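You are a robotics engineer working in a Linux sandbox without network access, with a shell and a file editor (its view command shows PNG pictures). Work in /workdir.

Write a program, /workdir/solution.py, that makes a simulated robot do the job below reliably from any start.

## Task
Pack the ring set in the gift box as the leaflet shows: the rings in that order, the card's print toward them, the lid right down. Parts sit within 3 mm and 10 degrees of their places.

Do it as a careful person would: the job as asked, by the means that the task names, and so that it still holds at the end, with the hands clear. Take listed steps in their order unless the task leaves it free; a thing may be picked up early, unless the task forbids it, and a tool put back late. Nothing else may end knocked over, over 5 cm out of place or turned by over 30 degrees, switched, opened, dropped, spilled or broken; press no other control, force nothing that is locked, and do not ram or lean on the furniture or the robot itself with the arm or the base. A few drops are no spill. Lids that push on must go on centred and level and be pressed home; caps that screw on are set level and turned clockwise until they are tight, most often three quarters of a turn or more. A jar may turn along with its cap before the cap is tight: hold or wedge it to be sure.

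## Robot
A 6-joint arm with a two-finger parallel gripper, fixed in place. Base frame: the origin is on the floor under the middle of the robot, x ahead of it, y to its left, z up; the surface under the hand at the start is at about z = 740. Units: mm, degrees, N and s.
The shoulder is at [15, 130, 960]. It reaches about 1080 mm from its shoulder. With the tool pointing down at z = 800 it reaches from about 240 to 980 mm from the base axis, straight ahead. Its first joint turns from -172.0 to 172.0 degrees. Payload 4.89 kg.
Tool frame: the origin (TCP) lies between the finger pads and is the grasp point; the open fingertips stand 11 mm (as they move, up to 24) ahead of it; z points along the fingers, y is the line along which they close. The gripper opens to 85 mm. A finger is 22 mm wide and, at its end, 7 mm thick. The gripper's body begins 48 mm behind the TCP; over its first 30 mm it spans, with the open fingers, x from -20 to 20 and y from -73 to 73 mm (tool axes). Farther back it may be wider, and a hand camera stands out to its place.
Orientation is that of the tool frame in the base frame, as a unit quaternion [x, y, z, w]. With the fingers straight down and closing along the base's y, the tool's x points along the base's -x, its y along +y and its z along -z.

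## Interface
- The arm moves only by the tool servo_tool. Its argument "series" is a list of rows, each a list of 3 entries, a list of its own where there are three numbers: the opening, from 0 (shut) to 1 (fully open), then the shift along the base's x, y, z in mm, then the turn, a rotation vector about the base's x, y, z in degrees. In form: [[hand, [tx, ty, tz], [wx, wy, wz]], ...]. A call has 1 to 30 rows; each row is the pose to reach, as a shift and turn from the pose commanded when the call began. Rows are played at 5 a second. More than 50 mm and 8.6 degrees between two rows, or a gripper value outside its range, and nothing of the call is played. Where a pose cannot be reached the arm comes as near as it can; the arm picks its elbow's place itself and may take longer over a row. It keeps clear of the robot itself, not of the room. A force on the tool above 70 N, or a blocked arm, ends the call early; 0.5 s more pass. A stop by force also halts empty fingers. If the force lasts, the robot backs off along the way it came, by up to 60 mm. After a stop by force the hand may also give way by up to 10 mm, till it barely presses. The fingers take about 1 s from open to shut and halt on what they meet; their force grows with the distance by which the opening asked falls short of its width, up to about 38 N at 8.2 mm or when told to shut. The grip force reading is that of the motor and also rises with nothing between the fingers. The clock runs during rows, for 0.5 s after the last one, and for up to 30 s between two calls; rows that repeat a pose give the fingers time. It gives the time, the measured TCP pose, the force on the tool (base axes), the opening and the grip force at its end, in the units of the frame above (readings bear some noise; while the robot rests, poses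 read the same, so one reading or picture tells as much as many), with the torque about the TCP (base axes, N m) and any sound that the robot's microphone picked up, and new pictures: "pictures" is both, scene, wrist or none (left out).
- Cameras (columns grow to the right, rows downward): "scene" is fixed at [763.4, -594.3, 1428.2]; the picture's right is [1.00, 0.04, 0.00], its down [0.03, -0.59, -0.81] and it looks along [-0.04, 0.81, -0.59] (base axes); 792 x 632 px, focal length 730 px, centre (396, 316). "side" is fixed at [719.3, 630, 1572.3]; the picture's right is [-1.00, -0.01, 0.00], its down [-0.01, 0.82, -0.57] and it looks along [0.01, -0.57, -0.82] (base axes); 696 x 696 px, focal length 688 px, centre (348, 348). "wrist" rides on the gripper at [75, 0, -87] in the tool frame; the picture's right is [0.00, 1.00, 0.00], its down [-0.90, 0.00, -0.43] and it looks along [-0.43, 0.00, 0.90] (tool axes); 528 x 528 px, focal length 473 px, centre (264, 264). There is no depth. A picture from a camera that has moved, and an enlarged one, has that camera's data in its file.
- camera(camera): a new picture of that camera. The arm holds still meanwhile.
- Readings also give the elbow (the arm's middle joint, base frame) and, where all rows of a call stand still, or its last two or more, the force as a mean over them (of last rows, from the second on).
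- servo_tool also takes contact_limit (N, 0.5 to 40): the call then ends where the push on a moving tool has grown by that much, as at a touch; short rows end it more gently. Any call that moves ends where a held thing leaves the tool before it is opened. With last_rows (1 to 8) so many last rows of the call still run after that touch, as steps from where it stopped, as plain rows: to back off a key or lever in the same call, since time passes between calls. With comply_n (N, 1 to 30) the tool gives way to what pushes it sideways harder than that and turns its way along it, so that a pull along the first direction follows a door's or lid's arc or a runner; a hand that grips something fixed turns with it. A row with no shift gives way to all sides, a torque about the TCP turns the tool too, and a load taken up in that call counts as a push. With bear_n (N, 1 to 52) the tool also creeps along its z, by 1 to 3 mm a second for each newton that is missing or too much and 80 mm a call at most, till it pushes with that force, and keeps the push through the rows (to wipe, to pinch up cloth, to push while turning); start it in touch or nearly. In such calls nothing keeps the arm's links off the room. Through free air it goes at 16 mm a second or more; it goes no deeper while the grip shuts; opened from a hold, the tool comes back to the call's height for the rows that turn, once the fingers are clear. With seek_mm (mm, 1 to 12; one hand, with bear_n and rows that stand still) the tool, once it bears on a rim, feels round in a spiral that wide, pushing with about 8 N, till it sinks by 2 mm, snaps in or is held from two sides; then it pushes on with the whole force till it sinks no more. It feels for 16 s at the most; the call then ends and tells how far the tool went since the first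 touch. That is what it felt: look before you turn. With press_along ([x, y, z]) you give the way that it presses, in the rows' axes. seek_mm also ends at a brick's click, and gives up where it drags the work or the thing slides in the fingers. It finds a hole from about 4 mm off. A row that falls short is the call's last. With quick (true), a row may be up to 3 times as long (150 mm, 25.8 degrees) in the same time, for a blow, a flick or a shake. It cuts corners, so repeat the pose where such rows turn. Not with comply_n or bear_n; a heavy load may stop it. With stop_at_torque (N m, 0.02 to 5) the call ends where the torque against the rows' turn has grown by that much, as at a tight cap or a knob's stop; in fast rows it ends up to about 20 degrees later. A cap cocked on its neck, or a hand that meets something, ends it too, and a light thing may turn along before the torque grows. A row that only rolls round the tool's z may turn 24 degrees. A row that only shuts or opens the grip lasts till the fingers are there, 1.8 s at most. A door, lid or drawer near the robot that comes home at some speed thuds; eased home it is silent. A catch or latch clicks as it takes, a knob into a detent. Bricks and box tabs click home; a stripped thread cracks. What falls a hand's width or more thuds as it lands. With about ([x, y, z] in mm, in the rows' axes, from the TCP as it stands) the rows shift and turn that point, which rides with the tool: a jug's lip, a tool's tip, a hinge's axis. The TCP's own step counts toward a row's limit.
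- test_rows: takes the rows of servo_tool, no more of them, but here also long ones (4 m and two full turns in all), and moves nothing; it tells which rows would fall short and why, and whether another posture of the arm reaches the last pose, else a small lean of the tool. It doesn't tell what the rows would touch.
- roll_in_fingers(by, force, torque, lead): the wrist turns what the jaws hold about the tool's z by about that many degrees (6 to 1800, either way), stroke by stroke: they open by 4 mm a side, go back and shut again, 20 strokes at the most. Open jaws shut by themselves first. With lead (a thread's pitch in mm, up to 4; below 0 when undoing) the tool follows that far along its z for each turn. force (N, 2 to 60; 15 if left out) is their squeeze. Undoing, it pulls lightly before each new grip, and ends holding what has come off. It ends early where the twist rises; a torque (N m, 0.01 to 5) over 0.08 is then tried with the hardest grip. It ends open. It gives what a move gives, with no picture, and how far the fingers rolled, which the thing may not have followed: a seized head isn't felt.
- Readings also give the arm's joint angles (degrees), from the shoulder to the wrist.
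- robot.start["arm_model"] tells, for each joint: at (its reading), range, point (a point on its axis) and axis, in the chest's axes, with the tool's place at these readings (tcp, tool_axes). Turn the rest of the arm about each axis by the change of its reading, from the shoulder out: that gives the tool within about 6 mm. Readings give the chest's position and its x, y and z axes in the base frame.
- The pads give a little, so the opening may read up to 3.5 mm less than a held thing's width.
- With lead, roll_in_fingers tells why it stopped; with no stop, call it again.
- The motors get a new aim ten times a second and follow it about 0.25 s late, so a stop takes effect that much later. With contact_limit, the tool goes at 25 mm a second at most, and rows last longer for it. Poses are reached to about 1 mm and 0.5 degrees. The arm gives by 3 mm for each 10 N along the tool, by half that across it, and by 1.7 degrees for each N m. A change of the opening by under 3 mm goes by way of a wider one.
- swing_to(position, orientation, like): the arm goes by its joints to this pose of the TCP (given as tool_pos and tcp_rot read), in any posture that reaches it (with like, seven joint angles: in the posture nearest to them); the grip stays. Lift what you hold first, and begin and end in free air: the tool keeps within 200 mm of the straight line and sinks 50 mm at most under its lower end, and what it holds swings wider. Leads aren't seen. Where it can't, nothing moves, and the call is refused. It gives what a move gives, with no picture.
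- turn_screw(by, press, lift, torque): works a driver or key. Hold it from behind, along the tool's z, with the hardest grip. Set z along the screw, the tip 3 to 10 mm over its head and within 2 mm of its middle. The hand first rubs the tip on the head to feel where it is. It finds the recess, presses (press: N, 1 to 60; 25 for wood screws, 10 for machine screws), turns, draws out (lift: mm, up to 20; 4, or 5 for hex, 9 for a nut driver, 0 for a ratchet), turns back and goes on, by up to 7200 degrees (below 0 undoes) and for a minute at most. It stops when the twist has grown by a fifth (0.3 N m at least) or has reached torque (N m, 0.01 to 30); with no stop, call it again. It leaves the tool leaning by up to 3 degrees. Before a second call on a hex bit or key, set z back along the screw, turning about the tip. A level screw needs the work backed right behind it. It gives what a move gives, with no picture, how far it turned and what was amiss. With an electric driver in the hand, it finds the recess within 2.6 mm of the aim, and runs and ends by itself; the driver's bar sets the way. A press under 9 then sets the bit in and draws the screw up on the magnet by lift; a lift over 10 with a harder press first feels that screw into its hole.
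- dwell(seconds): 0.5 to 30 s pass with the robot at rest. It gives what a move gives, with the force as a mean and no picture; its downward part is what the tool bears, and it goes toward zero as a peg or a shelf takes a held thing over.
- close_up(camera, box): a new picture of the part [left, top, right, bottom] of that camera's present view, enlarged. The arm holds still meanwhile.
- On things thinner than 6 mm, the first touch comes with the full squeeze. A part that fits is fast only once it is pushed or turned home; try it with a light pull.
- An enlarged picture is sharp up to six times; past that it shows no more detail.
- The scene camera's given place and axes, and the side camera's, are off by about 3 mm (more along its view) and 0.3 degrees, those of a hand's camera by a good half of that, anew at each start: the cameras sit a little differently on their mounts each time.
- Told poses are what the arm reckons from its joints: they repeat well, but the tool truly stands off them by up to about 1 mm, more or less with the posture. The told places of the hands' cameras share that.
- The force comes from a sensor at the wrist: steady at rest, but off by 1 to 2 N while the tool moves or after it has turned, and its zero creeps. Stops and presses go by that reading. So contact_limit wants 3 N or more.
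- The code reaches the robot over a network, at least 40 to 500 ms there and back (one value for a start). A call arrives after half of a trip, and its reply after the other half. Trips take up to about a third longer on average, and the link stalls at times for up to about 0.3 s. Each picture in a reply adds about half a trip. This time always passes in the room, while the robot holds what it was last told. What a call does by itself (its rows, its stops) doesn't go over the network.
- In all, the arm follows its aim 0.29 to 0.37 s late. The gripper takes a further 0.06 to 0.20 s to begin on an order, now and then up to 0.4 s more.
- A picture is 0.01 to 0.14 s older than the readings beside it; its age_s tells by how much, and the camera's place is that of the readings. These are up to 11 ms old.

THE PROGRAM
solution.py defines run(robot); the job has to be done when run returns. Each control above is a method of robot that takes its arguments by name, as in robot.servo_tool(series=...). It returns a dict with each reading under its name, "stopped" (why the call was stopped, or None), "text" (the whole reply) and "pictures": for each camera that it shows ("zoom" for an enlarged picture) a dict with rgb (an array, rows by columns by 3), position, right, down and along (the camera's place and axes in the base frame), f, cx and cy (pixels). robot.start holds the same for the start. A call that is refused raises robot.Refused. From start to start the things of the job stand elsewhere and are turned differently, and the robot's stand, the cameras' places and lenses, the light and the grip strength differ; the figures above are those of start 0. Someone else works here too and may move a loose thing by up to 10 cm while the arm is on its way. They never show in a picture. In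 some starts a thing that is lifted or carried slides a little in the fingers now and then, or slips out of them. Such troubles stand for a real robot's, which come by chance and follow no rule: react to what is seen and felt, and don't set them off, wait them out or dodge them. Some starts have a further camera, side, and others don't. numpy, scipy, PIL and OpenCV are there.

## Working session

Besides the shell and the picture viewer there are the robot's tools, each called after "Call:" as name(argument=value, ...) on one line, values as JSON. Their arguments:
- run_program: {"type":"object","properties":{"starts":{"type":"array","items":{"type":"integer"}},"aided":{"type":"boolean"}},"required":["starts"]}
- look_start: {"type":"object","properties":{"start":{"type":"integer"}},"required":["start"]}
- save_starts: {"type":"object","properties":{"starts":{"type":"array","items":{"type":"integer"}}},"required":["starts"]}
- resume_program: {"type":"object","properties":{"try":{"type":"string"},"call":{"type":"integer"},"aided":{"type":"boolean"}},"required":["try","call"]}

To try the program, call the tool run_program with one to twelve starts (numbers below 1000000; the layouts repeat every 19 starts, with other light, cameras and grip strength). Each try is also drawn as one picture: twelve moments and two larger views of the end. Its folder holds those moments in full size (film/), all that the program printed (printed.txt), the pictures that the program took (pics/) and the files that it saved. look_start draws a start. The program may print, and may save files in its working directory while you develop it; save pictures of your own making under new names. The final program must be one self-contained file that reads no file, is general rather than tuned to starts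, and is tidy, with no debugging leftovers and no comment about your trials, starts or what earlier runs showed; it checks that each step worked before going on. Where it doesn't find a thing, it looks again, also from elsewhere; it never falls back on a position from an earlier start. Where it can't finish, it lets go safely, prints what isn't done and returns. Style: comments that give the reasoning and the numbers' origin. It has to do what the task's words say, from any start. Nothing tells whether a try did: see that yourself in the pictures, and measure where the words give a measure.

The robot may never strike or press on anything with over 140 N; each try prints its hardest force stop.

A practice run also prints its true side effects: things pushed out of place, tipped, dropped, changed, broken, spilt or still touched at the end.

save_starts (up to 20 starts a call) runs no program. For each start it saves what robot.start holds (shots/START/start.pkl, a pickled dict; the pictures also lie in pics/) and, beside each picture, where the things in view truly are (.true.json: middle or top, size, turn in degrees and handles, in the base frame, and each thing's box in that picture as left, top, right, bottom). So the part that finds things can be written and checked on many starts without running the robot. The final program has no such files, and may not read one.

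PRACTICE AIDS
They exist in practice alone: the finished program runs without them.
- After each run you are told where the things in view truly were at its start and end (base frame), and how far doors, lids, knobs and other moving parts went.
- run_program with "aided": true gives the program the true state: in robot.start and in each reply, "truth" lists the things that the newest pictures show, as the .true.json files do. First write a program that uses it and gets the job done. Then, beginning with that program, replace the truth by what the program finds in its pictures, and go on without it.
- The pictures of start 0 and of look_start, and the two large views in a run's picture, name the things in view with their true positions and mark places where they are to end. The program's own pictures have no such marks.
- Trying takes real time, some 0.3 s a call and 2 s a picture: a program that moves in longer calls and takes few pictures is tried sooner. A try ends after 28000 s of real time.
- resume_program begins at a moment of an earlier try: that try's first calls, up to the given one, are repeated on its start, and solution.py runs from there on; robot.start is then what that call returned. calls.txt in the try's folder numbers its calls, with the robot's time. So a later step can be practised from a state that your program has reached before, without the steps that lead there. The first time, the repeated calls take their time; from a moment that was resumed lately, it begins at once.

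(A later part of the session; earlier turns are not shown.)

```bash
cd /workdir/dev; wc src/*; cat src/10_head.py src/50_world.py
```

```text
  159   800  5439 src/10_head.py
  299  2012 14743 src/20_vision.py
  379  2624 19064 src/30_find.py
  198  1278 10009 src/40_arm.py
  295  1839 15712 src/50_world.py
  532  3478 26834 src/60_job.py
 1862 12031 91801 total
"""Pack the ring set in the gift box as the leaflet shows.

The leaflet's steps are followed in order: pad into the box, rings into the pad, card
behind them, lid on. Every fit has only about half a millimetre of play, so each part
is measured by fitting its outline to enlarged pictures, once where it lies and again
in the fingers, and is lowered by feel. A ring that does not stand is stood up first.

Units are mm, degrees and N. A pose is a 4 x 4 matrix, in the base frame unless said.
"""
import contextlib
import copy
import functools
import itertools

import cv2
import numpy as np
from scipy.spatial.transform import Rotation

# ---------------------------------------------------------------- sizes of the parts
# Measured in enlarged pictures. Each part's frame lies in its middle, with x along its
# length and z up; y points from the ring slots to the card slot and on to the leaflet.
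BOX = np.array([114, 55, 16.0])
BOX_FLOOR = 4.0
PAD = np.array([107, 48, 22.0])
RING_SLOT, RING_SLOT_Y, RING_PITCH, RING_SLOT_DEPTH = (22.1, 4.9), -7.0, 25.5, 11.0
CARD_SLOT, CARD_SLOT_Y, CARD_SLOT_DEPTH = (62.0, 2.1), 16.0, 11.0
CARD = np.array([60, 1.1, 32.0])
LID = np.array([114, 55, 37.0])
# A ring's frame lies in the middle of its band, y along the finger hole, z to the stone.
# Band and stone are superellipses, given by half sizes and exponent.
BAND, BAND_POWER, BAND_HALF_WIDTH, BAND_WIRE = 10.4, 4.65, 1.8, 0.8
STONE, STONE_POWER, STONE_Z = np.array([7.68, 5.75, 3.45]), 2.7, 13.55
# The board's frame lies in the middle of its top; rack and card holder are part of it.
TABLE_Z = 740.0
BOARD = np.array([500, 200, 12.0])
BOARD_Z = TABLE_Z + BOARD[2]
MAT = (494, 194, .2)
RACK, RACK_AT = np.array([176, 24, 15.0]), (-135, -65, 7.5)
HOLDER, HOLDER_AT = np.array([72, 20, 12.0]), (140, -65, 6)
HOLDER_SLOT_DEPTH = 9.0
LEAFLET, LEAFLET_SLOPE = (420, 297), 63  # an A3 sheet that leans back
# Each stone's range of hue in degrees and its least saturation and brightness, all
# with the board's grey mat taken for white. Wood and gold have hues of 30 to 45.
STONE_COLOURS = {"green": (85, 145, .25, .35), "orange": (5, 25, .58, .75),
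                 "purple": (245, 310, .22, .4), "teal": (155, 198, .27, .6),
                 "pink": (315, 359, .11, 1.1)}

X, Y, Z = np.eye(3)


class Trouble(Exception):
    """A step did not work and may be tried again; the text says what was seen or felt."""


class Stuck(Exception):
    """The job cannot be finished."""


def title(name):
    return f"{name} ring" if name in STONE_COLOURS else name


# -------------------------------------------------------------------------- geometry
def unit(v):
    v = np.asarray(v, float)
    return v / (np.linalg.norm(v, axis=-1, keepdims=True) + 1e-12)


def pose(axes=None, origin=(0, 0, 0)):
    T = np.eye(4)
    if axes is not None:
        T[:3, :3] = axes
    T[:3, 3] = origin
    return T


def shift(x, y, z):
    return pose(None, (x, y, z))


def spin(axis, degrees):
    return pose(cv2.Rodrigues(unit(axis) * np.radians(degrees))[0])


def inv(T):
    return pose(T[:3, :3].T, -T[:3, :3].T @ T[:3, 3])


def apply(T, points):
    return np.asarray(points, float) @ T[:3, :3].T + T[:3, 3]


def nudged(T, step):
    """T shifted by step[:3] and turned about its own origin by the vector step[3:]."""
    return pose(cv2.Rodrigues(np.radians(step[3:]))[0] @ T[:3, :3], T[:3, 3] + step[:3])


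def step_between(A, B):
    """The step with which nudged() takes A to B."""
    turn = Rotation.from_matrix(B[:3, :3] @ A[:3, :3].T).as_rotvec(degrees=True)
    return np.r_[B[:3, 3] - A[:3, 3], turn]


def gap(A, B):
    """Distance and angle between two poses."""
    step = step_between(A, B)
    return np.linalg.norm(step[:3]), np.linalg.norm(step[3:])


def heading(direction):
    return np.degrees(np.arctan2(direction[1], direction[0]))


def tilt(T):
    return np.degrees(np.arccos(np.clip(T[2, 2], -1, 1)))


def level(T):
    return shift(*T[:3, 3]) @ spin(Z, heading(T[:3, 0]))


def turned_like(T, other):
    """T or T turned end for end, whichever is nearer to the other pose."""
    return min((T, T @ spin(Z, 180)), key=lambda A: gap(A, other)[1])


def corners(size):
    return np.array(list(itertools.product((-.5, .5), repeat=3))) * size


def block_distance(points, block):
    """Distance of points from a block (pose, size); below zero inside it."""
    T, size = block
    over = np.abs((points - T[:3, 3]) @ T[:3, :3]) - np.asarray(size) / 2
    return np.linalg.norm(np.maximum(over, 0), axis=-1) + np.minimum(over.max(-1), 0)


def clearance(points, blocks):
    """Distance of each point from the nearest of the blocks."""
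    return np.min([block_distance(points, block) for block in blocks], 0, initial=np.inf)


def hidden(points, eye, blocks):
    """Which of the points have one of the blocks between them and the eye."""
    result = np.zeros(len(points), bool)
    far = np.linalg.norm(eye - points, axis=1) - 15  # short of the camera's own housing
    for T, size in blocks:
        start = (points - T[:3, 3]) @ T[:3, :3]
        way = unit(eye - points) @ T[:3, :3] + 1e-9
        a, b = (np.asarray(size) / 2 - start) / way, (-np.asarray(size) / 2 - start) / way
        enter, leave = np.minimum(a, b).max(1), np.maximum(a, b).min(1)
        result |= (leave > enter) & (leave > .8) & (enter < far)
    return result


def placed(T, blocks):
    return [(T @ local, size) for local, size in blocks]


# ------------------------------------------------------------------------- the bench
OUTLINES = {"box": box_outline, "pad": pad_outline, "card": card_outline, "lid": lid_outline,
            "holder": holder_outline, **dict.fromkeys(STONE_COLOURS, ring_outline)}
SIZES = {"box": BOX, "pad": PAD, "card": CARD, "lid": LID, "holder": HOLDER, "rack": RACK}
RING_BLOCKS = [(pose(), (2 * BAND, 2 * BAND_HALF_WIDTH, 2 * BAND)), (shift(0, 0, STONE_Z), 2 * STONE)]
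BLOCKS = {**{name: [(pose(), size)] for name, size in SIZES.items()},
          **dict.fromkeys(STONE_COLOURS, RING_BLOCKS)}
# Right fits agree by 0.85 or more, the faint lid's by 0.75; wrong ones by far less.
SURE = {"box": .7, "pad": .7, "card": .75, "lid": .6, **dict.fromkeys(STONE_COLOURS, .8)}
# Side of the enlarged picture that holds a part with some room round it.
SPANS = {"box": 160, "pad": 160, "card": 100, "lid": 175, **dict.fromkeys(STONE_COLOURS, 64)}
# How far each part goes into its opening; the lid goes over the pad, down to the box's rim.
DEPTHS = {"pad": BOX[2] - BOX_FLOOR, "card": CARD_SLOT_DEPTH, "lid": BOX_FLOOR + PAD[2] - BOX[2],
          **dict.fromkeys(STONE_COLOURS, RING_SLOT_DEPTH)}
PAD_IN_BOX = shift(0, 0, BOX_FLOOR + (PAD[2] - BOX[2]) / 2)
SEARCHES = {"box": box_candidates, "pad": pad_candidates, "card": card_candidates,
            "lid": lid_candidates}
MEASURES = {"box": measure_box,
            "pad": functools.partial(measure_block, pad_candidates, PAD, pad_body_outline),
            "card": functools.partial(measure_block, card_candidates, CARD, card_outline),
            "lid": functools.partial(measure_block, lid_candidates, LID, lid_outline),
            **{colour: functools.partial(measure_ring, colour=colour) for colour in STONE_COLOURS}}


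def lowest_point(name, T):
    if name not in STONE_COLOURS:
        return apply(T, corners(BLOCKS[name][0][1]))[:, 2].min()
    band = apply(T, band_curve(64)[0])[:, 2].min() - BAND_HALF_WIDTH * abs(T[2, 1])
    return min(band, apply(T, stone_surface(-T[2, :3]))[2])


def highest_point(name, T):
    return -lowest_point(name, spin(X, 180) @ T)


class Bench:
    """What stands where. It moves the wrist camera about to find that out."""

    def __init__(self, arm):
        self.arm = arm
        self.board = self.leaflet = self.grey = None
        self.things = {}    # name -> pose when last measured
        self.ways = {}      # name -> from where to where it was last carried
        self.misses = []    # the tool's poses at which a grip has failed
        self.overview = []  # the latest pictures of the whole board

    # ---- room to move
    def floors(self, rise=0.0):
        """Table and board; the board a little wider, for the error of its pose."""
        board = shift(0, 0, rise) @ self.board
        return [(board @ shift(0, 0, -BOARD[2] - 200), (3000, 3000, 400)),
                (board @ shift(0, 0, -BOARD[2] / 2), BOARD + (3, 3, 0))]

    def obstacles(self, *but):
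        blocks = []
        if self.leaflet is not None:
            blocks.append((self.leaflet @ shift(0, 0, -40), (LEAFLET[0] + 30, LEAFLET[1] + 20, 96)))
        for name, T in self.things.items():
            if name not in but:
                blocks += placed(T, BLOCKS[name])
        return blocks

    @property
    def card_in_holder(self):
        return self.things["holder"] @ shift(0, 0, (HOLDER[2] + CARD[2]) / 2 - HOLDER_SLOT_DEPTH)

    def effort(self, tool, angles=None):
        """Degrees that the joints turn to reach a pose; None if the arm has no room there."""
        goal = self.arm.joints_for(tool)
        if goal is None:
            return None
        # The wrist's three housings each fit in a ball of 75 mm radius.
        wrist = np.r_[self.arm.forward(goal)[1][4:6], [apply(tool, (0, 0, -242))]]
        if clearance(wrist, self.floors() + self.obstacles()).min() < 85:
            return None
        return np.abs(goal - (self.arm.reading["joint angles"] if angles is None else angles)).max()

    def go(self, tool, hanging=0.0):
        """Travel to a pose with the fingers, or what hangs so far below the TCP, clear."""
        tops = [highest_point(name, T) for name, T in self.things.items()]
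        self.arm.travel(tool, max([BOARD_Z + LID[2]] + tops) + 10 + max(28, hanging))

    # ---- looking
    def look_at(self, point, distance, lean, dislike):
        """Aim the wrist camera at a point, leaning by about that much from straight down.

        dislike(camera pose) weighs the directions to look from, in degrees of detour.
        """
        skin, options = hand_skin(FULL_OPENING)[::3], []
        for more, yaw in itertools.product((0, 12, 24), range(0, 360, 30)):
            camera = (shift(*point) @ spin(Z, heading(self.board[:3, 1]) + yaw)
                      @ spin(Y, 180 - lean - more) @ spin(Z, 90) @ shift(0, 0, -distance))
            tool = camera @ inv(WRIST_CAMERA)
            effort = self.effort(tool)
            if effort is not None and clearance(apply(tool, skin), self.obstacles()).min() > 20:
                options.append((.3 * effort + 3 * more + dislike(camera), tool))
        if not options:
            raise Trouble("no place to look from")
        self.go(min(options, key=lambda option: option[0])[1])
        if self.arm.opening < FULL_OPENING:
            self.arm.set_opening(FULL_OPENING)

    def look_along_board(self, x, y, distance, lean, yaw=0):
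        """A whole picture of a place on the board, looking toward its y turned by yaw."""
        wanted = (self.board @ spin(Z, yaw))[:3, 1]
        self.look_at(apply(self.board, (x, y, 0)), distance, lean,
                     lambda camera: -400 * unit(camera[:2, 1]) @ wanted[:2])
        return self.arm.view()

    def find_board(self):
        """The board's rough pose from the fixed cameras, or else from high above."""
        for bearing in (None, 0, 30, -30):
            if bearing is not None:
                self.arm.travel(spin(Z, bearing) @ shift(480, 0, 1200) @ spin(Y, 180), 0)
            rating, board = max((found for camera in self.arm.lenses
                                 for found in board_candidates(self.arm.view(camera))),
                                key=lambda found: found[0])
            if rating > .5:
                # Its front, with the rack, is toward the robot.
                self.board = board if board[:3, 1] @ board[:3, 3] > 0 else board @ spin(Z, 180)
                return
        raise Stuck("the packing board is not to be seen")

    def survey(self, round_=0, enlarged=False):
        """Pictures of the board and the table round it; later rounds look from elsewhere.

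        Enlarged, their quarters show even the sliver of a stone that its band covers.
        """
        y, lean, yaw = ((-25, 5, 0), (-90, 20, -90), (-70, 20, 90), (50, 15, 0))[round_]
        self.overview = []
        for x in (-240, -30, 200):
            view = self.look_along_board(x, y, 390, lean, yaw)
            self.overview.append(view)
            for quarter in itertools.product((.25, .75), repeat=2) if enlarged else ():
                middle = view.at_height(view.size * quarter, BOARD_Z)
                self.overview.append(self.arm.view("wrist", middle, .6 * view.depth(middle)))

    def get_bearings(self):
        """Find board, box and leaflet, and calibrate the wrist camera. Gives the rings' order."""
        self.find_board()
        view = self.look_along_board(0, 0, 390, 5)
        self.grey = np.median(view.flattened(view.rgb, self.board, (300, 160), 3), (0, 1))
        self.grey *= min(1, 255 / 1.4 / self.grey.max())  # white stands out even where it clips
        box = box_candidates(view, self.grey, self.board[:3, 3], 500)[0][1]
        order = self.study_leaflet()

        # The fingers show where the camera sits; the box, seen from three sides, how it points.
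        x, y, _ = apply(inv(self.board), box[:3, 3])
        views, fingers = [], []
        for yaw in (90, 0, -90):
            views.append(self.look_along_board(x, y, 210, 25.5, yaw))
            fingers.append((views[-1], finger_outline(self.arm.width), self.arm.aim))
            views.append(self.arm.view("wrist", box[:3, 3], SPANS["box"]))
        self.arm.set_opening(40)
        views.append(self.arm.view())
        fingers.append((views[-1], finger_outline(self.arm.width), self.arm.aim))
        fit_mount(views, fingers)
        rating, box = measure_box(views[1::2], self.grey, box[:3, 3])
        error, box = fit_mount(views, fingers, box_outline, box)
        if agreement(box_outline, box, views) < SURE["box"]:
            raise Stuck("the gift box is not to be seen")
        self.arm.mount_error["wrist"] = error
        self.things["box"] = turned_like(level(box), self.board)

        self.survey()
        self.board[2, 3] = box[2, 3] - BOX[2] / 2
        guesses = [self.board @ shift(x, y, 0) for x in range(-24, 25, 8) for y in (-8, 0, 8)]
        rating, board = best_fit(board_outline, guesses, self.overview, (12, 10) + NARROWING,
                                 (30, 30, .01, .001, .001, 5))
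        DEBUG("board", rating, board[:3, 3], heading(board[:3, 0]))
        if rating < .4:
            raise Stuck("the board's edges are not to be seen")
        self.board = level(board)
        self.things.update(rack=self.board @ shift(*RACK_AT), holder=self.board @ shift(*HOLDER_AT))
        return order

    def study_leaflet(self):
        for x, y in ((0, 300), (120, 280), (-100, 280), (60, 360)):
            view = self.look_along_board(x, y, 600, 42)
            self.leaflet = find_leaflet(view, self.grey, self.board)
            order = self.leaflet is not None and read_leaflet(view, self.grey, self.leaflet)
            if order:
                return order
        raise Stuck("the leaflet cannot be read")

    def likely_places(self, name):
        """Where the overview shows something like that part, most likely first."""
        rated, printed = [], [(self.leaflet, (LEAFLET[0] + 20, LEAFLET[1] + 20, 6))]
        for view in self.overview:
            if name in STONE_COLOURS:
                found = [(area, shift(*view.at_height(pixel, BOARD_Z + 8)))
                         for area, pixel in stone_sightings(view, self.grey, name)]
            else:
                found = SEARCHES[name](view, self.grey, view.at_height(view.centre, BOARD_Z), 520)
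            if name == "lid":  # other things show four edges too, but not the lid's body
                found = [best_fit(lid_outline, tipped(T, LID), self.overview, NARROWING[:7])
                         for _, T in found]
            for rating, T in found:
                below = view.at_height([view.project(T[:3, 3])], TABLE_Z)
                if rating > .3 and not hidden(below, view.eye, printed)[0]:
                    rated.append((rating, T))
        return [T[:3, 3] for _, T in distinct(rated, 2, 25, 180)]

    def readings(self, name, views, near, expected):
        """(rating, pose) by ever wider searches: the expected pose, level ones, any at all."""
        outline = pad_body_outline if name == "pad" else OUTLINES[name]

        def rate(T):
            if T is None or name == "card" and not is_card(views, self.grey, T):
                return 0
            if name in STONE_COLOURS:  # known by its stone's colour, even if a slot hides the rest
                return agreement(outline, T, views, slack=True)
            fixtures = [(self.things[fixed], SIZES[fixed]) for fixed in ("rack", "holder")]
            sunk = (clearance(apply(T, corners(SIZES[name])), self.floors()).min() < -4
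                    or clearance(T[:3, 3], fixtures) < -2)
            return 0 if sunk else agreement(outline, T, views, .5, slack=True)

        if expected is not None:
            T = fit(outline, expected, views, NARROWING[4:] + (.5,), (1, 1, 1, 3, 3, 3))
            DEBUG("expect", name, rate(T), T, views, expected)
            yield rate(T) + .08, T  # what is expected needs less proof
        _, T = MEASURES[name](views, self.grey, near)
        DEBUG("measure", name, rate(T), T, views)
        yield rate(T), T
        if name in ("pad", "card", "lid"):
            fits = [fit(outline, guess, views, NARROWING[3:])
                    for guess in tumbled_blocks(views, SIZES[name], self.floors())]
            _, T = polished(outline, sorted(fits, key=rate)[-1:], views, CLOSE, BLOCK_HOPS, .6)
            DEBUG("tumbled", name, rate(T), T, views)
            yield rate(T), T

    def measure(self, name, near, expected=None, span=None):
        """Look at a place from two sides or more. Tells whether the part is there."""
        views, blocks, span = [], self.obstacles(name, "lid"), span or SPANS[name]
        small = span <= SPANS["card"]
        probes = near + corners((14, 14, 14)) * small

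        def dislike(camera):
            sight = camera[:3, 2]
            alike = max((sight @ view.camera[:3, 2] for view in views), default=0)
            cost = 1200 * max(0, alike - .8) + 60 * hidden(probes, camera[:3, 3], blocks).mean()
            if name == "card" and expected is not None:  # see its two faces in turn
                cost += 200 * ((-1) ** len(views) * sight @ expected[:3, 1] < .25)
            return cost

        for count in range(1, 5):
            self.look_at(near, 200 if small else 225, 35 if name == "card" else 28, dislike)
            views.append(self.arm.view("wrist", near, span))
            views[-1].blocks += blocks
            best = 0
            for rating, T in self.readings(name, views, near, expected) if count > 1 else ():
                if rating > SURE[name] - .05 * (count - 2):
                    self.things[name] = (by_its_print(views, self.grey, T) if name == "card" else
                                         by_its_slots(views, T) if name == "pad" else T)
                    return True
                best = max(best, rating)
            if best < .35 and count > 1 + (span > SPANS[name]):
                break
        return False

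    def locate(self, name, hint=None):
        """Measure a part where it was, at the hint, where it fell, or where an overview shows it."""
        was = self.things.get(name, self.card_in_holder if name == "card" else None)
        for _, T in distinct([(0, T) for T in (was, hint) if T is not None], 2, 2, 5):
            if self.measure(name, T[:3, 3] + 4 * Z, T):
                return
        self.things.pop(name, None)
        if name in self.ways and name not in STONE_COLOURS:
            start, end = self.ways[name]
            for x, y, _ in np.linspace(end, start, int(np.linalg.norm(end - start) / 100 + 1.6)):
                if self.measure(name, np.array([x, y, BOARD_Z + 20]), span=240):
                    return
        for round_ in range(4):
            if round_ or not self.overview:
                self.survey(round_, enlarged=name in STONE_COLOURS)
            if any(self.measure(name, near) for near in self.likely_places(name)):
                return
        raise Stuck(f"the {title(name)} is not to be seen")

    def still_there(self, name):
        T = self.things[name]
        for view in self.overview:
            if name in STONE_COLOURS:
                stone = apply(T, Z * STONE_Z)
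                if any(np.linalg.norm(view.at_height(pixel, stone[2]) - stone) < 7
                       for _, pixel in stone_sightings(view, self.grey, name)):
                    return True
            elif view.shows(T[:3, 3], 40):
                view = copy.copy(view)
                view.blocks = view.blocks + self.obstacles(name, "lid")
                if agreement(OUTLINES[name], T, [view], slack=True) > SURE[name] / 2:
                    return True
        return False
```

```bash
cd /workdir/dev; head -c 29000 src/60_job.py
```

```text
# ----------------------------------------------------------------------------- grips
class Grip:
    """A way to hold a part: the tool's pose in the part's frame, and how it rates.

    The pads close along `closing` on `point`, which lies `depth` behind the fingertips
    and `aside` off the fingers' middle. They come and go `spare` wider than the part.
    For a pinch, the tips first go on down by feel to what the part lies on.
    """

    def __init__(self, point, closing, approach, width, depth, aside, spare, cost, pinch=False):
        axes = np.stack([np.cross(closing, approach), closing, approach], 1)
        self.planned = pose(axes, point) @ shift(-aside, 0, depth - fingertip(width))
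        self.tool = self.planned  # until it is measured in the fingers
        self.width, self.spare, self.cost, self.pinch = width, spare, cost, pinch


def leaning(axis, degrees, way=-Z):
    return apply(spin(axis, degrees), way)


def face_grips(size, depth, spares, offsets, leans, face=Z):
    """Grips across a block from one of its long faces, leaning along its length."""
    closing = np.cross(face, X)
    for way, lean, x, spare in itertools.product((1, -1), leans, offsets, spares):
        # The tips' lower corner is what goes `depth` below the face.
        height = np.abs(face) @ size / 2 - depth + 11 * abs(np.sin(np.radians(lean)))
        yield Grip(x * X + height * face, way * closing, leaning(closing, lean, -face),
                   np.abs(closing) @ size, 0, 0, spare,
                   .7 * abs(lean) + abs(x) + 10 * (spare < spares[0]))


# (depth, aside) at the corners of the tips: a slanting finger gets low with those alone.
CORNER_HOLDS = [(edge, side * (11 - edge)) for edge in (5, 3.5, 2.6, 2.1, 1.7) for side in (1, -1)]


def stone_grips(leans):
    """Across the stone: the only grip that leaves room for the rings in the next slots."""
    for way, lean, aside, spare in itertools.product((1, -1), leans, (0, 4, -4, 7, -7), (9, 4)):
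        yield Grip(Z * STONE_Z, way * Y, leaning(Y, lean), 11, 5, aside, spare,
                   min(abs(lean), 60) / 2 + 2 * abs(aside) + 8 * (spare < 9))


def band_grips():
    """Across the band's two flat sides, from any direction: for rings that lie or lean."""
    for way, lean, height, (depth, aside), spare in itertools.product(
            (1, -1), range(0, 360, 10), (2, 5), CORNER_HOLDS + [(5, 0), (2.5, 0)], (9, 4)):
        yield Grip(Z * height, way * X, leaning(X, lean), 2 * BAND, depth, aside, spare,
                   30 / depth + abs(aside) / 2 + height + 8 * (spare < 9))


def hoop_grips():
    """Across the band's width, away from the stone: for rings that stand on their side."""
    for way, lean, spare in itertools.product((1, -1), range(90, 271, 15), (9, 4)):
        approach = leaning(Y, lean)
        yield Grip(-4 * Z - 4 * approach, way * Y, approach, 2 * BAND_HALF_WIDTH, 0, 0, spare,
                   25 + 8 * (spare < 9))


def span_grips():
    """Down on a lying ring and across it at any angle: for tight places."""
    band, normals = band_curve(64)
    rim = np.r_[band, stone_surface(normals)] * [1, 0, 1]
    for closing in (leaning(Y, angle) for angle in range(0, 360, 15)):
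        ends = rim[np.argsort(rim @ closing)[[0, -1]]]
        width, skew = (round(np.ptp(ends @ way), 1) for way in (closing, np.cross(closing, Y)))
        # A lying ring rests on band and stone, and so slopes by 9 degrees.
        for side, slope, aside, spare in itertools.product((Y, -Y), (-9, 9), (0, 1, -1), (9, 4)):
            if skew < width / 3:  # or it would twist out of the fingers
                yield Grip(ends.mean(0), leaning(X, slope, closing), leaning(X, slope, side), width,
                           2, aside * (8 - skew / 2), spare,
                           30 + 2 * skew + 6 * abs(aside) + 8 * (spare < 9), pinch=True)


def edge_grips():
    """Across a fallen card, wherever its edges stand free: the tips are too round to pinch it."""
    holds = ((5, 0), (5, 7), (5, -7), (5, 10), (5, -10), (2.6, 8.4), (2.6, -8.4))
    for way, closing, lean, end, (depth, aside), spare in itertools.product(
            (1, -1), (X, Z), np.arange(0, 360, 22.5), (0, .5, -.5, 1, -1), holds, (7, 4)):
        along = X + Z - closing
        yield Grip(end * along * (CARD / 2 - 1.5), way * closing, leaning(closing, lean, Y),
                   closing @ CARD, depth, aside, spare,
                   8 * abs(end) + abs(aside) + 4 * (5 - depth) + 8 * (spare < 7))


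def final_grips(name):
    """The grips with which a part can go into its place; those that lean reach farther."""
    leans, offsets = (0, 10, -10, 20, -20, 32, -32), (0, 12, -12, 25, -25)
    if name == "pad":  # 10 mm of it stand above the box's rim
        return list(face_grips(PAD, 8, (16, 7), offsets, leans))
    if name == "lid":
        return list(face_grips(LID, 20, (16, 7), offsets, leans))
    if name == "card":  # held high, so that the fingers' backs stay above the stones
        return list(face_grips(CARD, 9, (7, 4), offsets[:1], leans))
    return list(stone_grips(range(-45, 46, 15)))


def all_grips(name):
    """Also the grips for moving a part aside, or turning it by up to a right angle."""
    leans = (0, 45, -45)
    if name in STONE_COLOURS:
        more = [band_grips(), span_grips(), hoop_grips(), stone_grips((60, -60, 90, -90))]
    elif name == "card":
        more = [edge_grips()] + [face_grips(CARD, 18, (9,), (0, 10, -10), leans, face) for face in (Z, -Z)]
    else:
        more = [face_grips(SIZES[name], 19, (16, 7), (0, 25, -25), leans, face) for face in (Z, -Z, Y, -Y)]
    return final_grips(name) + list(itertools.chain(*more))


def backed_off(tool, distance):
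    """The pose that much higher, moved so that the pads slide along what they held."""
    closing = tool[:3, 1]
    return shift(*distance * unit(Z - closing * closing[2])) @ tool


def slant_cost(tool):
    return (180 - tilt(tool)) ** 2 / 100


@functools.lru_cache(maxsize=None)
def swept_skin(width, spare):
    return np.r_[hand_skin(width + spare), hand_skin(width)]


def tightness(tool, grip, floors, blocks):
    """A cost for the hand's lack of room at a pose; infinite if it has none."""
    skin = swept_skin(grip.width, grip.spare)
    points = apply(tool, skin)
    if clearance(points, floors).min() < .6:
        return np.inf
    # Parts of the hand far from the tips are known less well, and swing wider.
    doubt = np.clip(-skin[:, 2] / 15, 0, 6)
    room = (clearance(points, blocks) - doubt).min()
    return np.inf if room < .4 else 30 / min(room, 5) - 6


def plan(bench, name, grips, goals, limit=140):
    """The cheapest (grip, goal) under the limit with room for the hand at both ends, or None."""
    part, blocks = bench.things[name], bench.obstacles(name)
    # The arm's idea of height drifts by up to 1 mm over the table. The part rests on
    # board or table, so it shows their height right here.
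    low = lowest_point(name, part) - bench.board[2, 3]
    rise = min((low, low + BOARD[2]), key=abs)
    floors = bench.floors(rise if abs(rise) < 2 else 0)
    least, best = limit, None
    ranked = sorted(((grip.cost + slant_cost(part @ grip.tool)
                      + min(slant_cost(goal @ grip.tool) for goal in goals), grip)
                     for grip in grips), key=lambda option: option[0])
    for cost, grip in ranked:
        if cost > least:
            break
        tool = part @ grip.tool
        # With the camera on the hand's lower side, the last look would be a grazing one.
        cost += tightness(tool, grip, floors, blocks) + 40 * max(0, -tool[2, 0])
        cost += sum(20 * (gap(tool, miss) < np.array([2, 6])).all() for miss in bench.misses)
        if cost >= least or None in (bench.effort(tool), bench.effort(backed_off(tool, 35))):
            continue
        cost += bench.effort(tool) / 60
        angles = bench.arm.joints_for(tool)
        for goal in goals:
            total = cost + tightness(goal @ grip.tool, grip, bench.floors(), blocks)
            effort = bench.effort(goal @ grip.tool, angles) if total < least else None
            if effort is not None and total + effort / 20 < least:
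                least, best = total + effort / 20, (grip, goal)
    DEBUG("plan", name, (least, best), part)
    return best


def free_spot(bench, name):
    """The place on the board, near its middle, with the most room round the part."""
    spots = np.array([(x, y, 5) for x in range(-180, 190, 10) for y in range(-60, 60, 10)])
    half = X * (0 if name in STONE_COLOURS else (LID[0] - LID[1]) / 2)
    ends = apply(bench.board, [spots - half, spots, spots + half])
    room = clearance(ends, bench.obstacles(name)).min(0)
    x, y, _ = spots[np.argmax(np.minimum(room, 60) - np.abs(spots[:, 0]) / 12)]
    return bench.board @ shift(x, y, 0)


def plan_aside(bench, name, grips):
    """Set a part upright on a free spot, or the card in its holder.

    What one grip cannot turn that far is turned part of the way. A ring is laid down, or
    set down leaning by 40 degrees so that it falls flat. Pad and lid go on end or side;
    the card goes on end, or is laid across its holder, where its edges stand free.
    """
    ring = name in STONE_COLOURS
    spots = [free_spot(bench, name) @ spin(Z, yaw) for yaw in range(0, 360, 30 if ring else 180)]
    slots = [bench.card_in_holder @ shift(0, 0, -CARD[2] / 2) @ spin(Z, yaw) for yaw in (0, 180)]
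    stands = slots if name == "card" else spots
    choices = [(stands, [pose()])]
    if ring:
        lies = pose(bench.things[name][:3, :3])
        toppling = [spin(np.cross(lies[:3, 1], Z), roll) @ lies for roll in (40, -40)]
        choices += [(spots, [spin(X, 81), spin(X, -81)]), (spots, toppling)]
    else:
        across = [bench.things["holder"] @ shift(0, 0, HOLDER[2] / 2) @ spin(Z, yaw) for yaw in (90, -90)]
        rests, rolls = (across, (90, -90)) if name == "card" else (spots, (90, -90, 180))
        choices += [(stands, [spin(Y, 90), spin(Y, -90)]), (rests, [spin(X, r) for r in rolls])]
    # Costs above 90 mean a hand that leans by over 50 degrees: those come last.
    for limit, (places, turns) in itertools.product((90, 140), choices):
        goals = [place @ shift(0, 0, -lowest_point(name, turn)) @ turn
                 for place in places for turn in turns]
        if all(gap(goal, bench.things[name])[0] > 8 or gap(goal, bench.things[name])[1] > 20 for goal in goals):
            found = plan(bench, name, grips, goals, limit)
            if found:
                return found
    return None


# --------------------------------------------------------------------------- the job
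class Packer:
    """Picks the parts up and puts them in their places."""

    def __init__(self, robot):
        self.arm = Arm(robot)
        self.bench = Bench(self.arm)
        self.order = []               # the rings from left to right
        self.packed = []              # the parts seen to be in their places
        self.held = self.grip = None  # the name of the part in the fingers, and its Grip
        self.source = None            # the pose from which it was taken

    def homes(self, name):
        """Where a part belongs; rings and lid may go in either way round."""
        things = self.bench.things
        if name == "pad":
            return [turned_like(things["box"], self.bench.board) @ PAD_IN_BOX]
        seat = level(things["pad"] @ shift(0, 0, PAD[2] / 2)) @ shift(0, 0, -DEPTHS[name])
        if name == "card":
            return [seat @ shift(0, CARD_SLOT_Y, CARD[2] / 2)]
        if name == "lid":
            home = seat @ shift(0, 0, LID[2] / 2)
        else:
            home = seat @ shift((self.order.index(name) - 1.5) * RING_PITCH, RING_SLOT_Y, BAND)
        return [home, home @ spin(Z, 180)]

    def is_home(self, name):
        """Well within the task's 3 mm and 10 degrees; pad and lid must lie quite flat."""
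        distance, angle = (1.6, 2) if name in ("pad", "lid") else (2.5, 8)
        gaps = (gap(self.bench.things[name], home) for home in self.homes(name))
        DEBUG("home", name, min((step_between(pose(), inv(home) @ self.bench.things[name]) for home in self.homes(name)), key=np.linalg.norm))
        return any(d < distance and a < angle for d, a in gaps)

    # ---- handling
    def holding(self):
        """The pads give a little, so a held part reads too narrow, by 3.5 mm at most."""
        width = self.grip.width
        return max(width - 3.5, width / 3) < self.arm.width < width + 3

    def check_hold(self):
        if not self.holding():
            raise Trouble(f"the {title(self.held)} is not in the fingers")

    def clear_of(self, name, tool):
        """The pose above that one at which the fingertips are 10 mm over the part."""
        return backed_off(tool, max(30, highest_point(name, self.bench.things[name]) + 35 - tool[2, 3]))

    def pick(self, name, grip):
        arm, bench = self.arm, self.bench
        part = bench.things[name]
        arm.set_opening(grip.width + grip.spare)
        bench.go(self.clear_of(name, part @ grip.tool))
        # A last look: the part may have been moved, and this posture has its own error.
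        view = arm.view("wrist", part[:3, 3], SPANS[name])
        view.blocks += bench.obstacles(name, "lid")
        rating, part = best_fit(OUTLINES[name], [part], [view], CLOSE, (.3, .3, .15, .05, .05, .1))
        DEBUG("last", name, rating, part, [view], bench.things[name])
        if rating < (.55 if name in STONE_COLOURS else .3):  # of the card, one edge may show
            raise Trouble(f"the {title(name)} is no longer where it was")
        bench.misses.append(part @ grip.tool)  # until the grip is felt to hold
        for height, stride in ((6, 5), (0, 2)):
            if arm.move(backed_off(part @ grip.tool, height), stride, contact_limit=6):
                raise Trouble(f"the fingers met something on the way to the {title(name)}")
        if grip.pinch:
            arm.move(backed_off(arm.aim, -5), 1, contact_limit=4)
            arm.move(arm.measured)
            grip.planned = grip.tool = inv(part) @ arm.aim
        arm.set_opening(grip.width - 6)  # squeezes with about 25 N
        self.held, self.grip, self.source = name, grip, part
        del bench.things[name]
        DEBUG("gripped", name)
        self.check_hold()
        bench.misses.pop()
        arm.move(backed_off(arm.aim, 20), 4)
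        self.check_hold()

    def sight_target(self, target, held):
        """Look at what the held part goes into or over, with every camera.

        Gives the shift from the target's noted pose to its pose as seen from here, and the
        fixed cameras' pictures, set right on it. So the arm's and cameras' errors drop out.
        """
        arm, bench, name = self.arm, self.bench, self.held
        noted, outline = bench.things[target], OUTLINES[target]
        in_front = bench.obstacles(target, "lid") + placed(held, BLOCKS[name]) * (name != "lid")
        view = arm.view("wrist", noted[:3, 3], 130)
        view.blocks += in_front
        rating, seen = best_fit(outline, [noted], [view], CLOSE[1:], (.3, .3, .05, .01, .01, .1))
        DEBUG("target", target, rating, seen, [view], noted)
        drift, views = seen @ inv(noted) if rating > .55 else pose(), []
        for camera in arm.fixed_cameras:
            view = arm.view(camera, noted[:3, 3] + 20 * Z, max(130, SPANS[name]))
            hand, view.blocks = view.blocks, view.blocks + in_front
            error, _ = fit_mount([view], [(view, OUTLINES[known], drift @ bench.things[known])
                                          for known in {"box", target}])
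            DEBUG("fixed", camera, agreement(outline, drift @ noted, [view]), error)
            if agreement(outline, drift @ noted, [view]) > .6:
                arm.mount_error[camera] = error
                view.blocks = hand + bench.obstacles("lid")
                views.append(view)
        if rating < .55 and not views:
            raise Trouble(f"the {target} is no longer where it was")
        return drift, views

    def sight_held(self, goal, target=None):
        """Measure how the part sits in the fingers; gives the goal as now seen.

        The wrist camera sees a ring or the card only edge-on; over the box the fixed
        cameras add the view from the side.
        """
        arm, name, outline = self.arm, self.held, OUTLINES[self.held]
        views = [arm.view("wrist", (arm.aim @ inv(self.grip.tool))[:3, 3], SPANS[name])]
        guess = arm.aim @ inv(self.grip.tool)
        if target:
            drift, more = self.sight_target(target, guess)
            goal, views = drift @ goal, views + more
        # A domed stone can tip between the pads; any part can slide and swing along them.
        pads = arm.aim @ shift(0, 0, fingertip(self.grip.width) - 4.5)
        tips = [spin(X, a) for a in (range(-12, 13, 3) if name in STONE_COLOURS else [0])]
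        slides = [shift(x, 0, z) @ spin(Y, swing)
                  for x in (-4, 0, 4) for z in (-4, 0, 4) for swing in (-25, -12, 0, 12, 25)]
        tight, loose = (.7, .2, .7, 4, 3, 1.5), (2, .2, 2, 4, 8, 3)
        rating, part = best_fit(outline, [guess], views, CLOSE, tight, pads)
        around = arm.aim @ inv(self.grip.planned)
        for moves, reaches, freedom in ((tips, CLOSE, tight), (slides, NARROWING[4:], loose),
                                        (tips, CLOSE, tight)):
            guesses = [pads @ move @ inv(pads) @ around for move in moves]
            _, other = best_fit(outline, guesses, views, reaches, freedom, pads)
            other = best_fit(outline, [other], views, CLOSE, tight, pads)
            if other[0] > rating + .04:
                rating, part = other
            if rating > SURE[name] - .1:
                break
            around = part if moves is slides else around
        DEBUG("held", name, rating, part, views, guess)
        if rating < SURE[name] / 2:
            raise Trouble(f"the {title(name)} does not show in the fingers")
        self.grip.tool = inv(part) @ arm.aim
        return goal

    def carry(self, goal, above):
        tool = shift(0, 0, above) @ goal @ self.grip.tool
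        hanging = max(T[2, 3] - lowest_point(self.held, T @ inv(self.grip.tool))
                      for T in (self.arm.aim, tool))
        self.bench.go(tool, hanging)
        self.check_hold()

    def lower(self, goal, depth):
        """Bring the part down by feel, into an opening that deep. Tells whether it went in."""
        arm, tool = self.arm, goal @ self.grip.tool
        if arm.move(shift(0, 0, depth + 4) @ tool, 3, contact_limit=4):
            return False
        arm.settle(shift(0, 0, depth + 2.5) @ tool, goal[:3, 1])
        # The arm gives by 1.2 mm before the touch is felt, hence the aim below the seat.
        arm.move(shift(0, 0, -2.5) @ tool, 1, contact_limit=4)
        DEBUG("lowered", self.held, step_between(tool, arm.measured))
        if 1.5 < (arm.measured - tool)[2, 3] < depth - 4:  # it has entered but rubs
            arm.move(shift(0, 0, -3) @ tool, 1, contact_limit=10)
            DEBUG("pushed", self.held, step_between(tool, arm.measured))
        short = (arm.measured - tool)[2, 3]
        arm.move(arm.measured)  # take the load off, or the hand springs down as it opens
        return short < depth / 3

    def let_go(self):
        arm, name = self.arm, self.held
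        self.bench.things[name] = arm.aim @ inv(self.grip.tool)
        self.bench.ways[name], self.held = (self.source[:3, 3], arm.aim[:3, 3]), None
        arm.set_opening(self.grip.width + self.grip.spare)
        arm.move(self.clear_of(name, arm.aim), 6)

    def insert(self, goal, depth, target):
        """Put the held part into an opening, trying a little to each side if it lands on the rim."""
        # The lid has to pass over the card and the rings first.
        above = depth + (CARD[2] - CARD_SLOT_DEPTH + 6 if self.held == "lid" else 10)
        self.carry(goal, above)
        for x, y in ((0, 0), (0, 0), (0, .6), (0, -.6), (.8, 0), (-.8, 0), (0, 1.2), (0, -1.2)):
            seen = self.sight_held(goal, target)
            if gap(shift(0, 0, above) @ seen @ self.grip.tool, self.arm.aim)[1] > 3:
                self.arm.move(shift(0, 0, above) @ seen @ self.grip.tool, 3)  # it had swung
                seen = self.sight_held(goal, target)
            if self.lower(seen @ shift(x, y, 0), depth):
                self.let_go()
                return
            self.arm.move(shift(0, 0, above) @ seen @ self.grip.tool, 3)
            self.check_hold()
        raise Trouble(f"the {title(self.held)} does not go in")

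    def set_down(self, goal, into_holder=True):
        if into_holder and self.held == "card" and abs(goal[2, 1]) < .5:
            self.insert(goal, HOLDER_SLOT_DEPTH, "holder")
            return
        self.carry(goal, 15)
        with contextlib.suppress(Trouble):  # if it does not show, it is set down by feel alone
            self.sight_held(goal)
        self.check_hold()
        self.lower(goal, 0)
        self.let_go()

    def press_lid(self, grip, force):
        """Go down on the lid with shut fingers. Tells whether they met its top."""
        arm, tool = self.arm, self.bench.things["lid"] @ grip.tool
        above = self.clear_of("lid", tool)
        arm.set_opening(0)
        self.bench.go(above)
        met = arm.move(tool, 1.5, contact_limit=force)
        DEBUG("pressed", "lid", step_between(tool, arm.measured))
        arm.move(above, 6)
        return bool(met)

    def empty_hand(self, put_back=False):
        """After a mishap: get clear, and set what is still in the fingers aside or back."""
        arm, bench, name = self.arm, self.bench, self.held
        arm.play([arm.aim] * 4)  # fingers that have lost a part take a while to shut
        if name and not self.holding():
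            bench.ways[name], self.held = (self.source[:3, 3], arm.aim[:3, 3]), None
            arm.set_opening(arm.width + self.grip.spare)
        arm.move(backed_off(arm.aim, 30), 6)
        if self.held:
            bench.things[name] = arm.aim @ inv(self.grip.tool)
            found = not put_back and plan_aside(bench, name, [self.grip])
            del bench.things[name]
            self.set_down(found[1] if found else self.source, into_holder=bool(found))

    def move_aside(self, name):
        found = plan_aside(self.bench, name, all_grips(name))
        if found:
            self.pick(name, found[0])
            self.set_down(found[1])
        return bool(found)

    def advance(self, name):
        """Put a part in its place, or else do what makes that possible."""
        things = self.bench.things
        found = plan(self.bench, name, final_grips(name), self.homes(name))
        if found and name == "lid" and not self.press_lid(found[0], 4):
            things[name] = things[name] @ spin(X, 180)  # clear as it is, it looks the same upside down
        elif found:
            self.pick(name, found[0])
            self.insert(found[1], DEPTHS[name], "box" if name == "pad" else "pad")
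            if name == "lid":
                middle = min(face_grips(LID, 8, (0,), (0,), (0,)),
                             key=lambda grip: gap(things[name] @ grip.tool, self.arm.aim)[1])
                self.press_lid(middle, 15)
        elif not self.move_aside(name):
            self.make_room(name)

    def make_room(self, name):
        """Move the nearest loose part aside, if loose parts are what keeps the fingers off."""
        things, cleared = self.bench.things, copy.copy(self.bench)
        loose = sorted(set(self.steps) & set(things) - {name, *self.packed},
                       key=lambda other: gap(things[name], things[other])[0])
        cleared.things = {other: T for other, T in things.items() if other not in loose}
        for other in loose if plan_aside(cleared, name, all_grips(name)) else ():
            if gap(things[name], things[other])[0] < 130 and self.move_aside(other):
                return
        raise Trouble(f"the fingers can get no hold of the {title(name)}")

    def take_stock(self):
        """Look over the table, and measure each thing that is not where it was last seen."""
        bench = self.bench
        bench.survey()
        for name in [name for name in ("pad", "box", *STONE_COLOURS, "card", "lid")
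                     if name not in bench.things or not bench.still_there(name)]:
            DEBUG("stock", name)
            with contextlib.suppress(Stuck):  # it is looked for again when it is needed
                bench.locate(name, self.hint(name))
        for name in {"box", "pad"} - set(bench.things):
            raise Stuck(f"the {name} is not to be seen")

    def hint(self, name):
        """Where a part is if it has dropped into its place, or has been moved with the box."""
        things = self.bench.things
        if name == "box":
            return things["pad"] @ inv(PAD_IN_BOX) if self.packed and "pad" in things else None
        known = ("box" if name == "pad" else "pad") in things
        return self.homes(name)[0] if known and name in self.bench.ways else None

    def pack(self, name):
        """Work on a part until it is seen to be in its place."""
        bench, stale = self.bench, name not in self.packed
        for _ in range(14):
            try:
                if self.held:
                    self.empty_hand()
                if stale:
                    self.take_stock()
                    stale = False
                bench.locate(name, self.hint(name))
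                if self.is_home(name):
                    return
                self.advance(name)
            except Trouble as trouble:
                print(f"Trying again: {trouble}.")
                stale = True
            bench.overview = []
        raise Stuck(f"the {title(name)} could not be put in its place")

    @property
    def steps(self):
        return ["pad", *self.order, "card", "lid"]

    def run(self):
        self.order = self.bench.get_bearings()
        print("The leaflet's order:", ", ".join(self.order))
        for name in self.steps:
            if name == "lid":  # what it will cover has to be right first
                for earlier in self.packed:
                    self.pack(earlier)
            self.pack(name)
            self.packed.append(name)
            print(f"The {title(name)} is in its place.")


def run(robot):
    packer = Packer(robot)
    try:
        packer.run()
    except (Stuck, Trouble, robot.Refused) as trouble:
        missing = [title(name) for name in packer.steps if name not in packer.packed]
        print(f"Giving up: {trouble}. Not packed: {', '.join(missing)}.")
        for put_back in (False, True):
            with contextlib.suppress(Trouble, robot.Refused):
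                packer.empty_hand(put_back)
```

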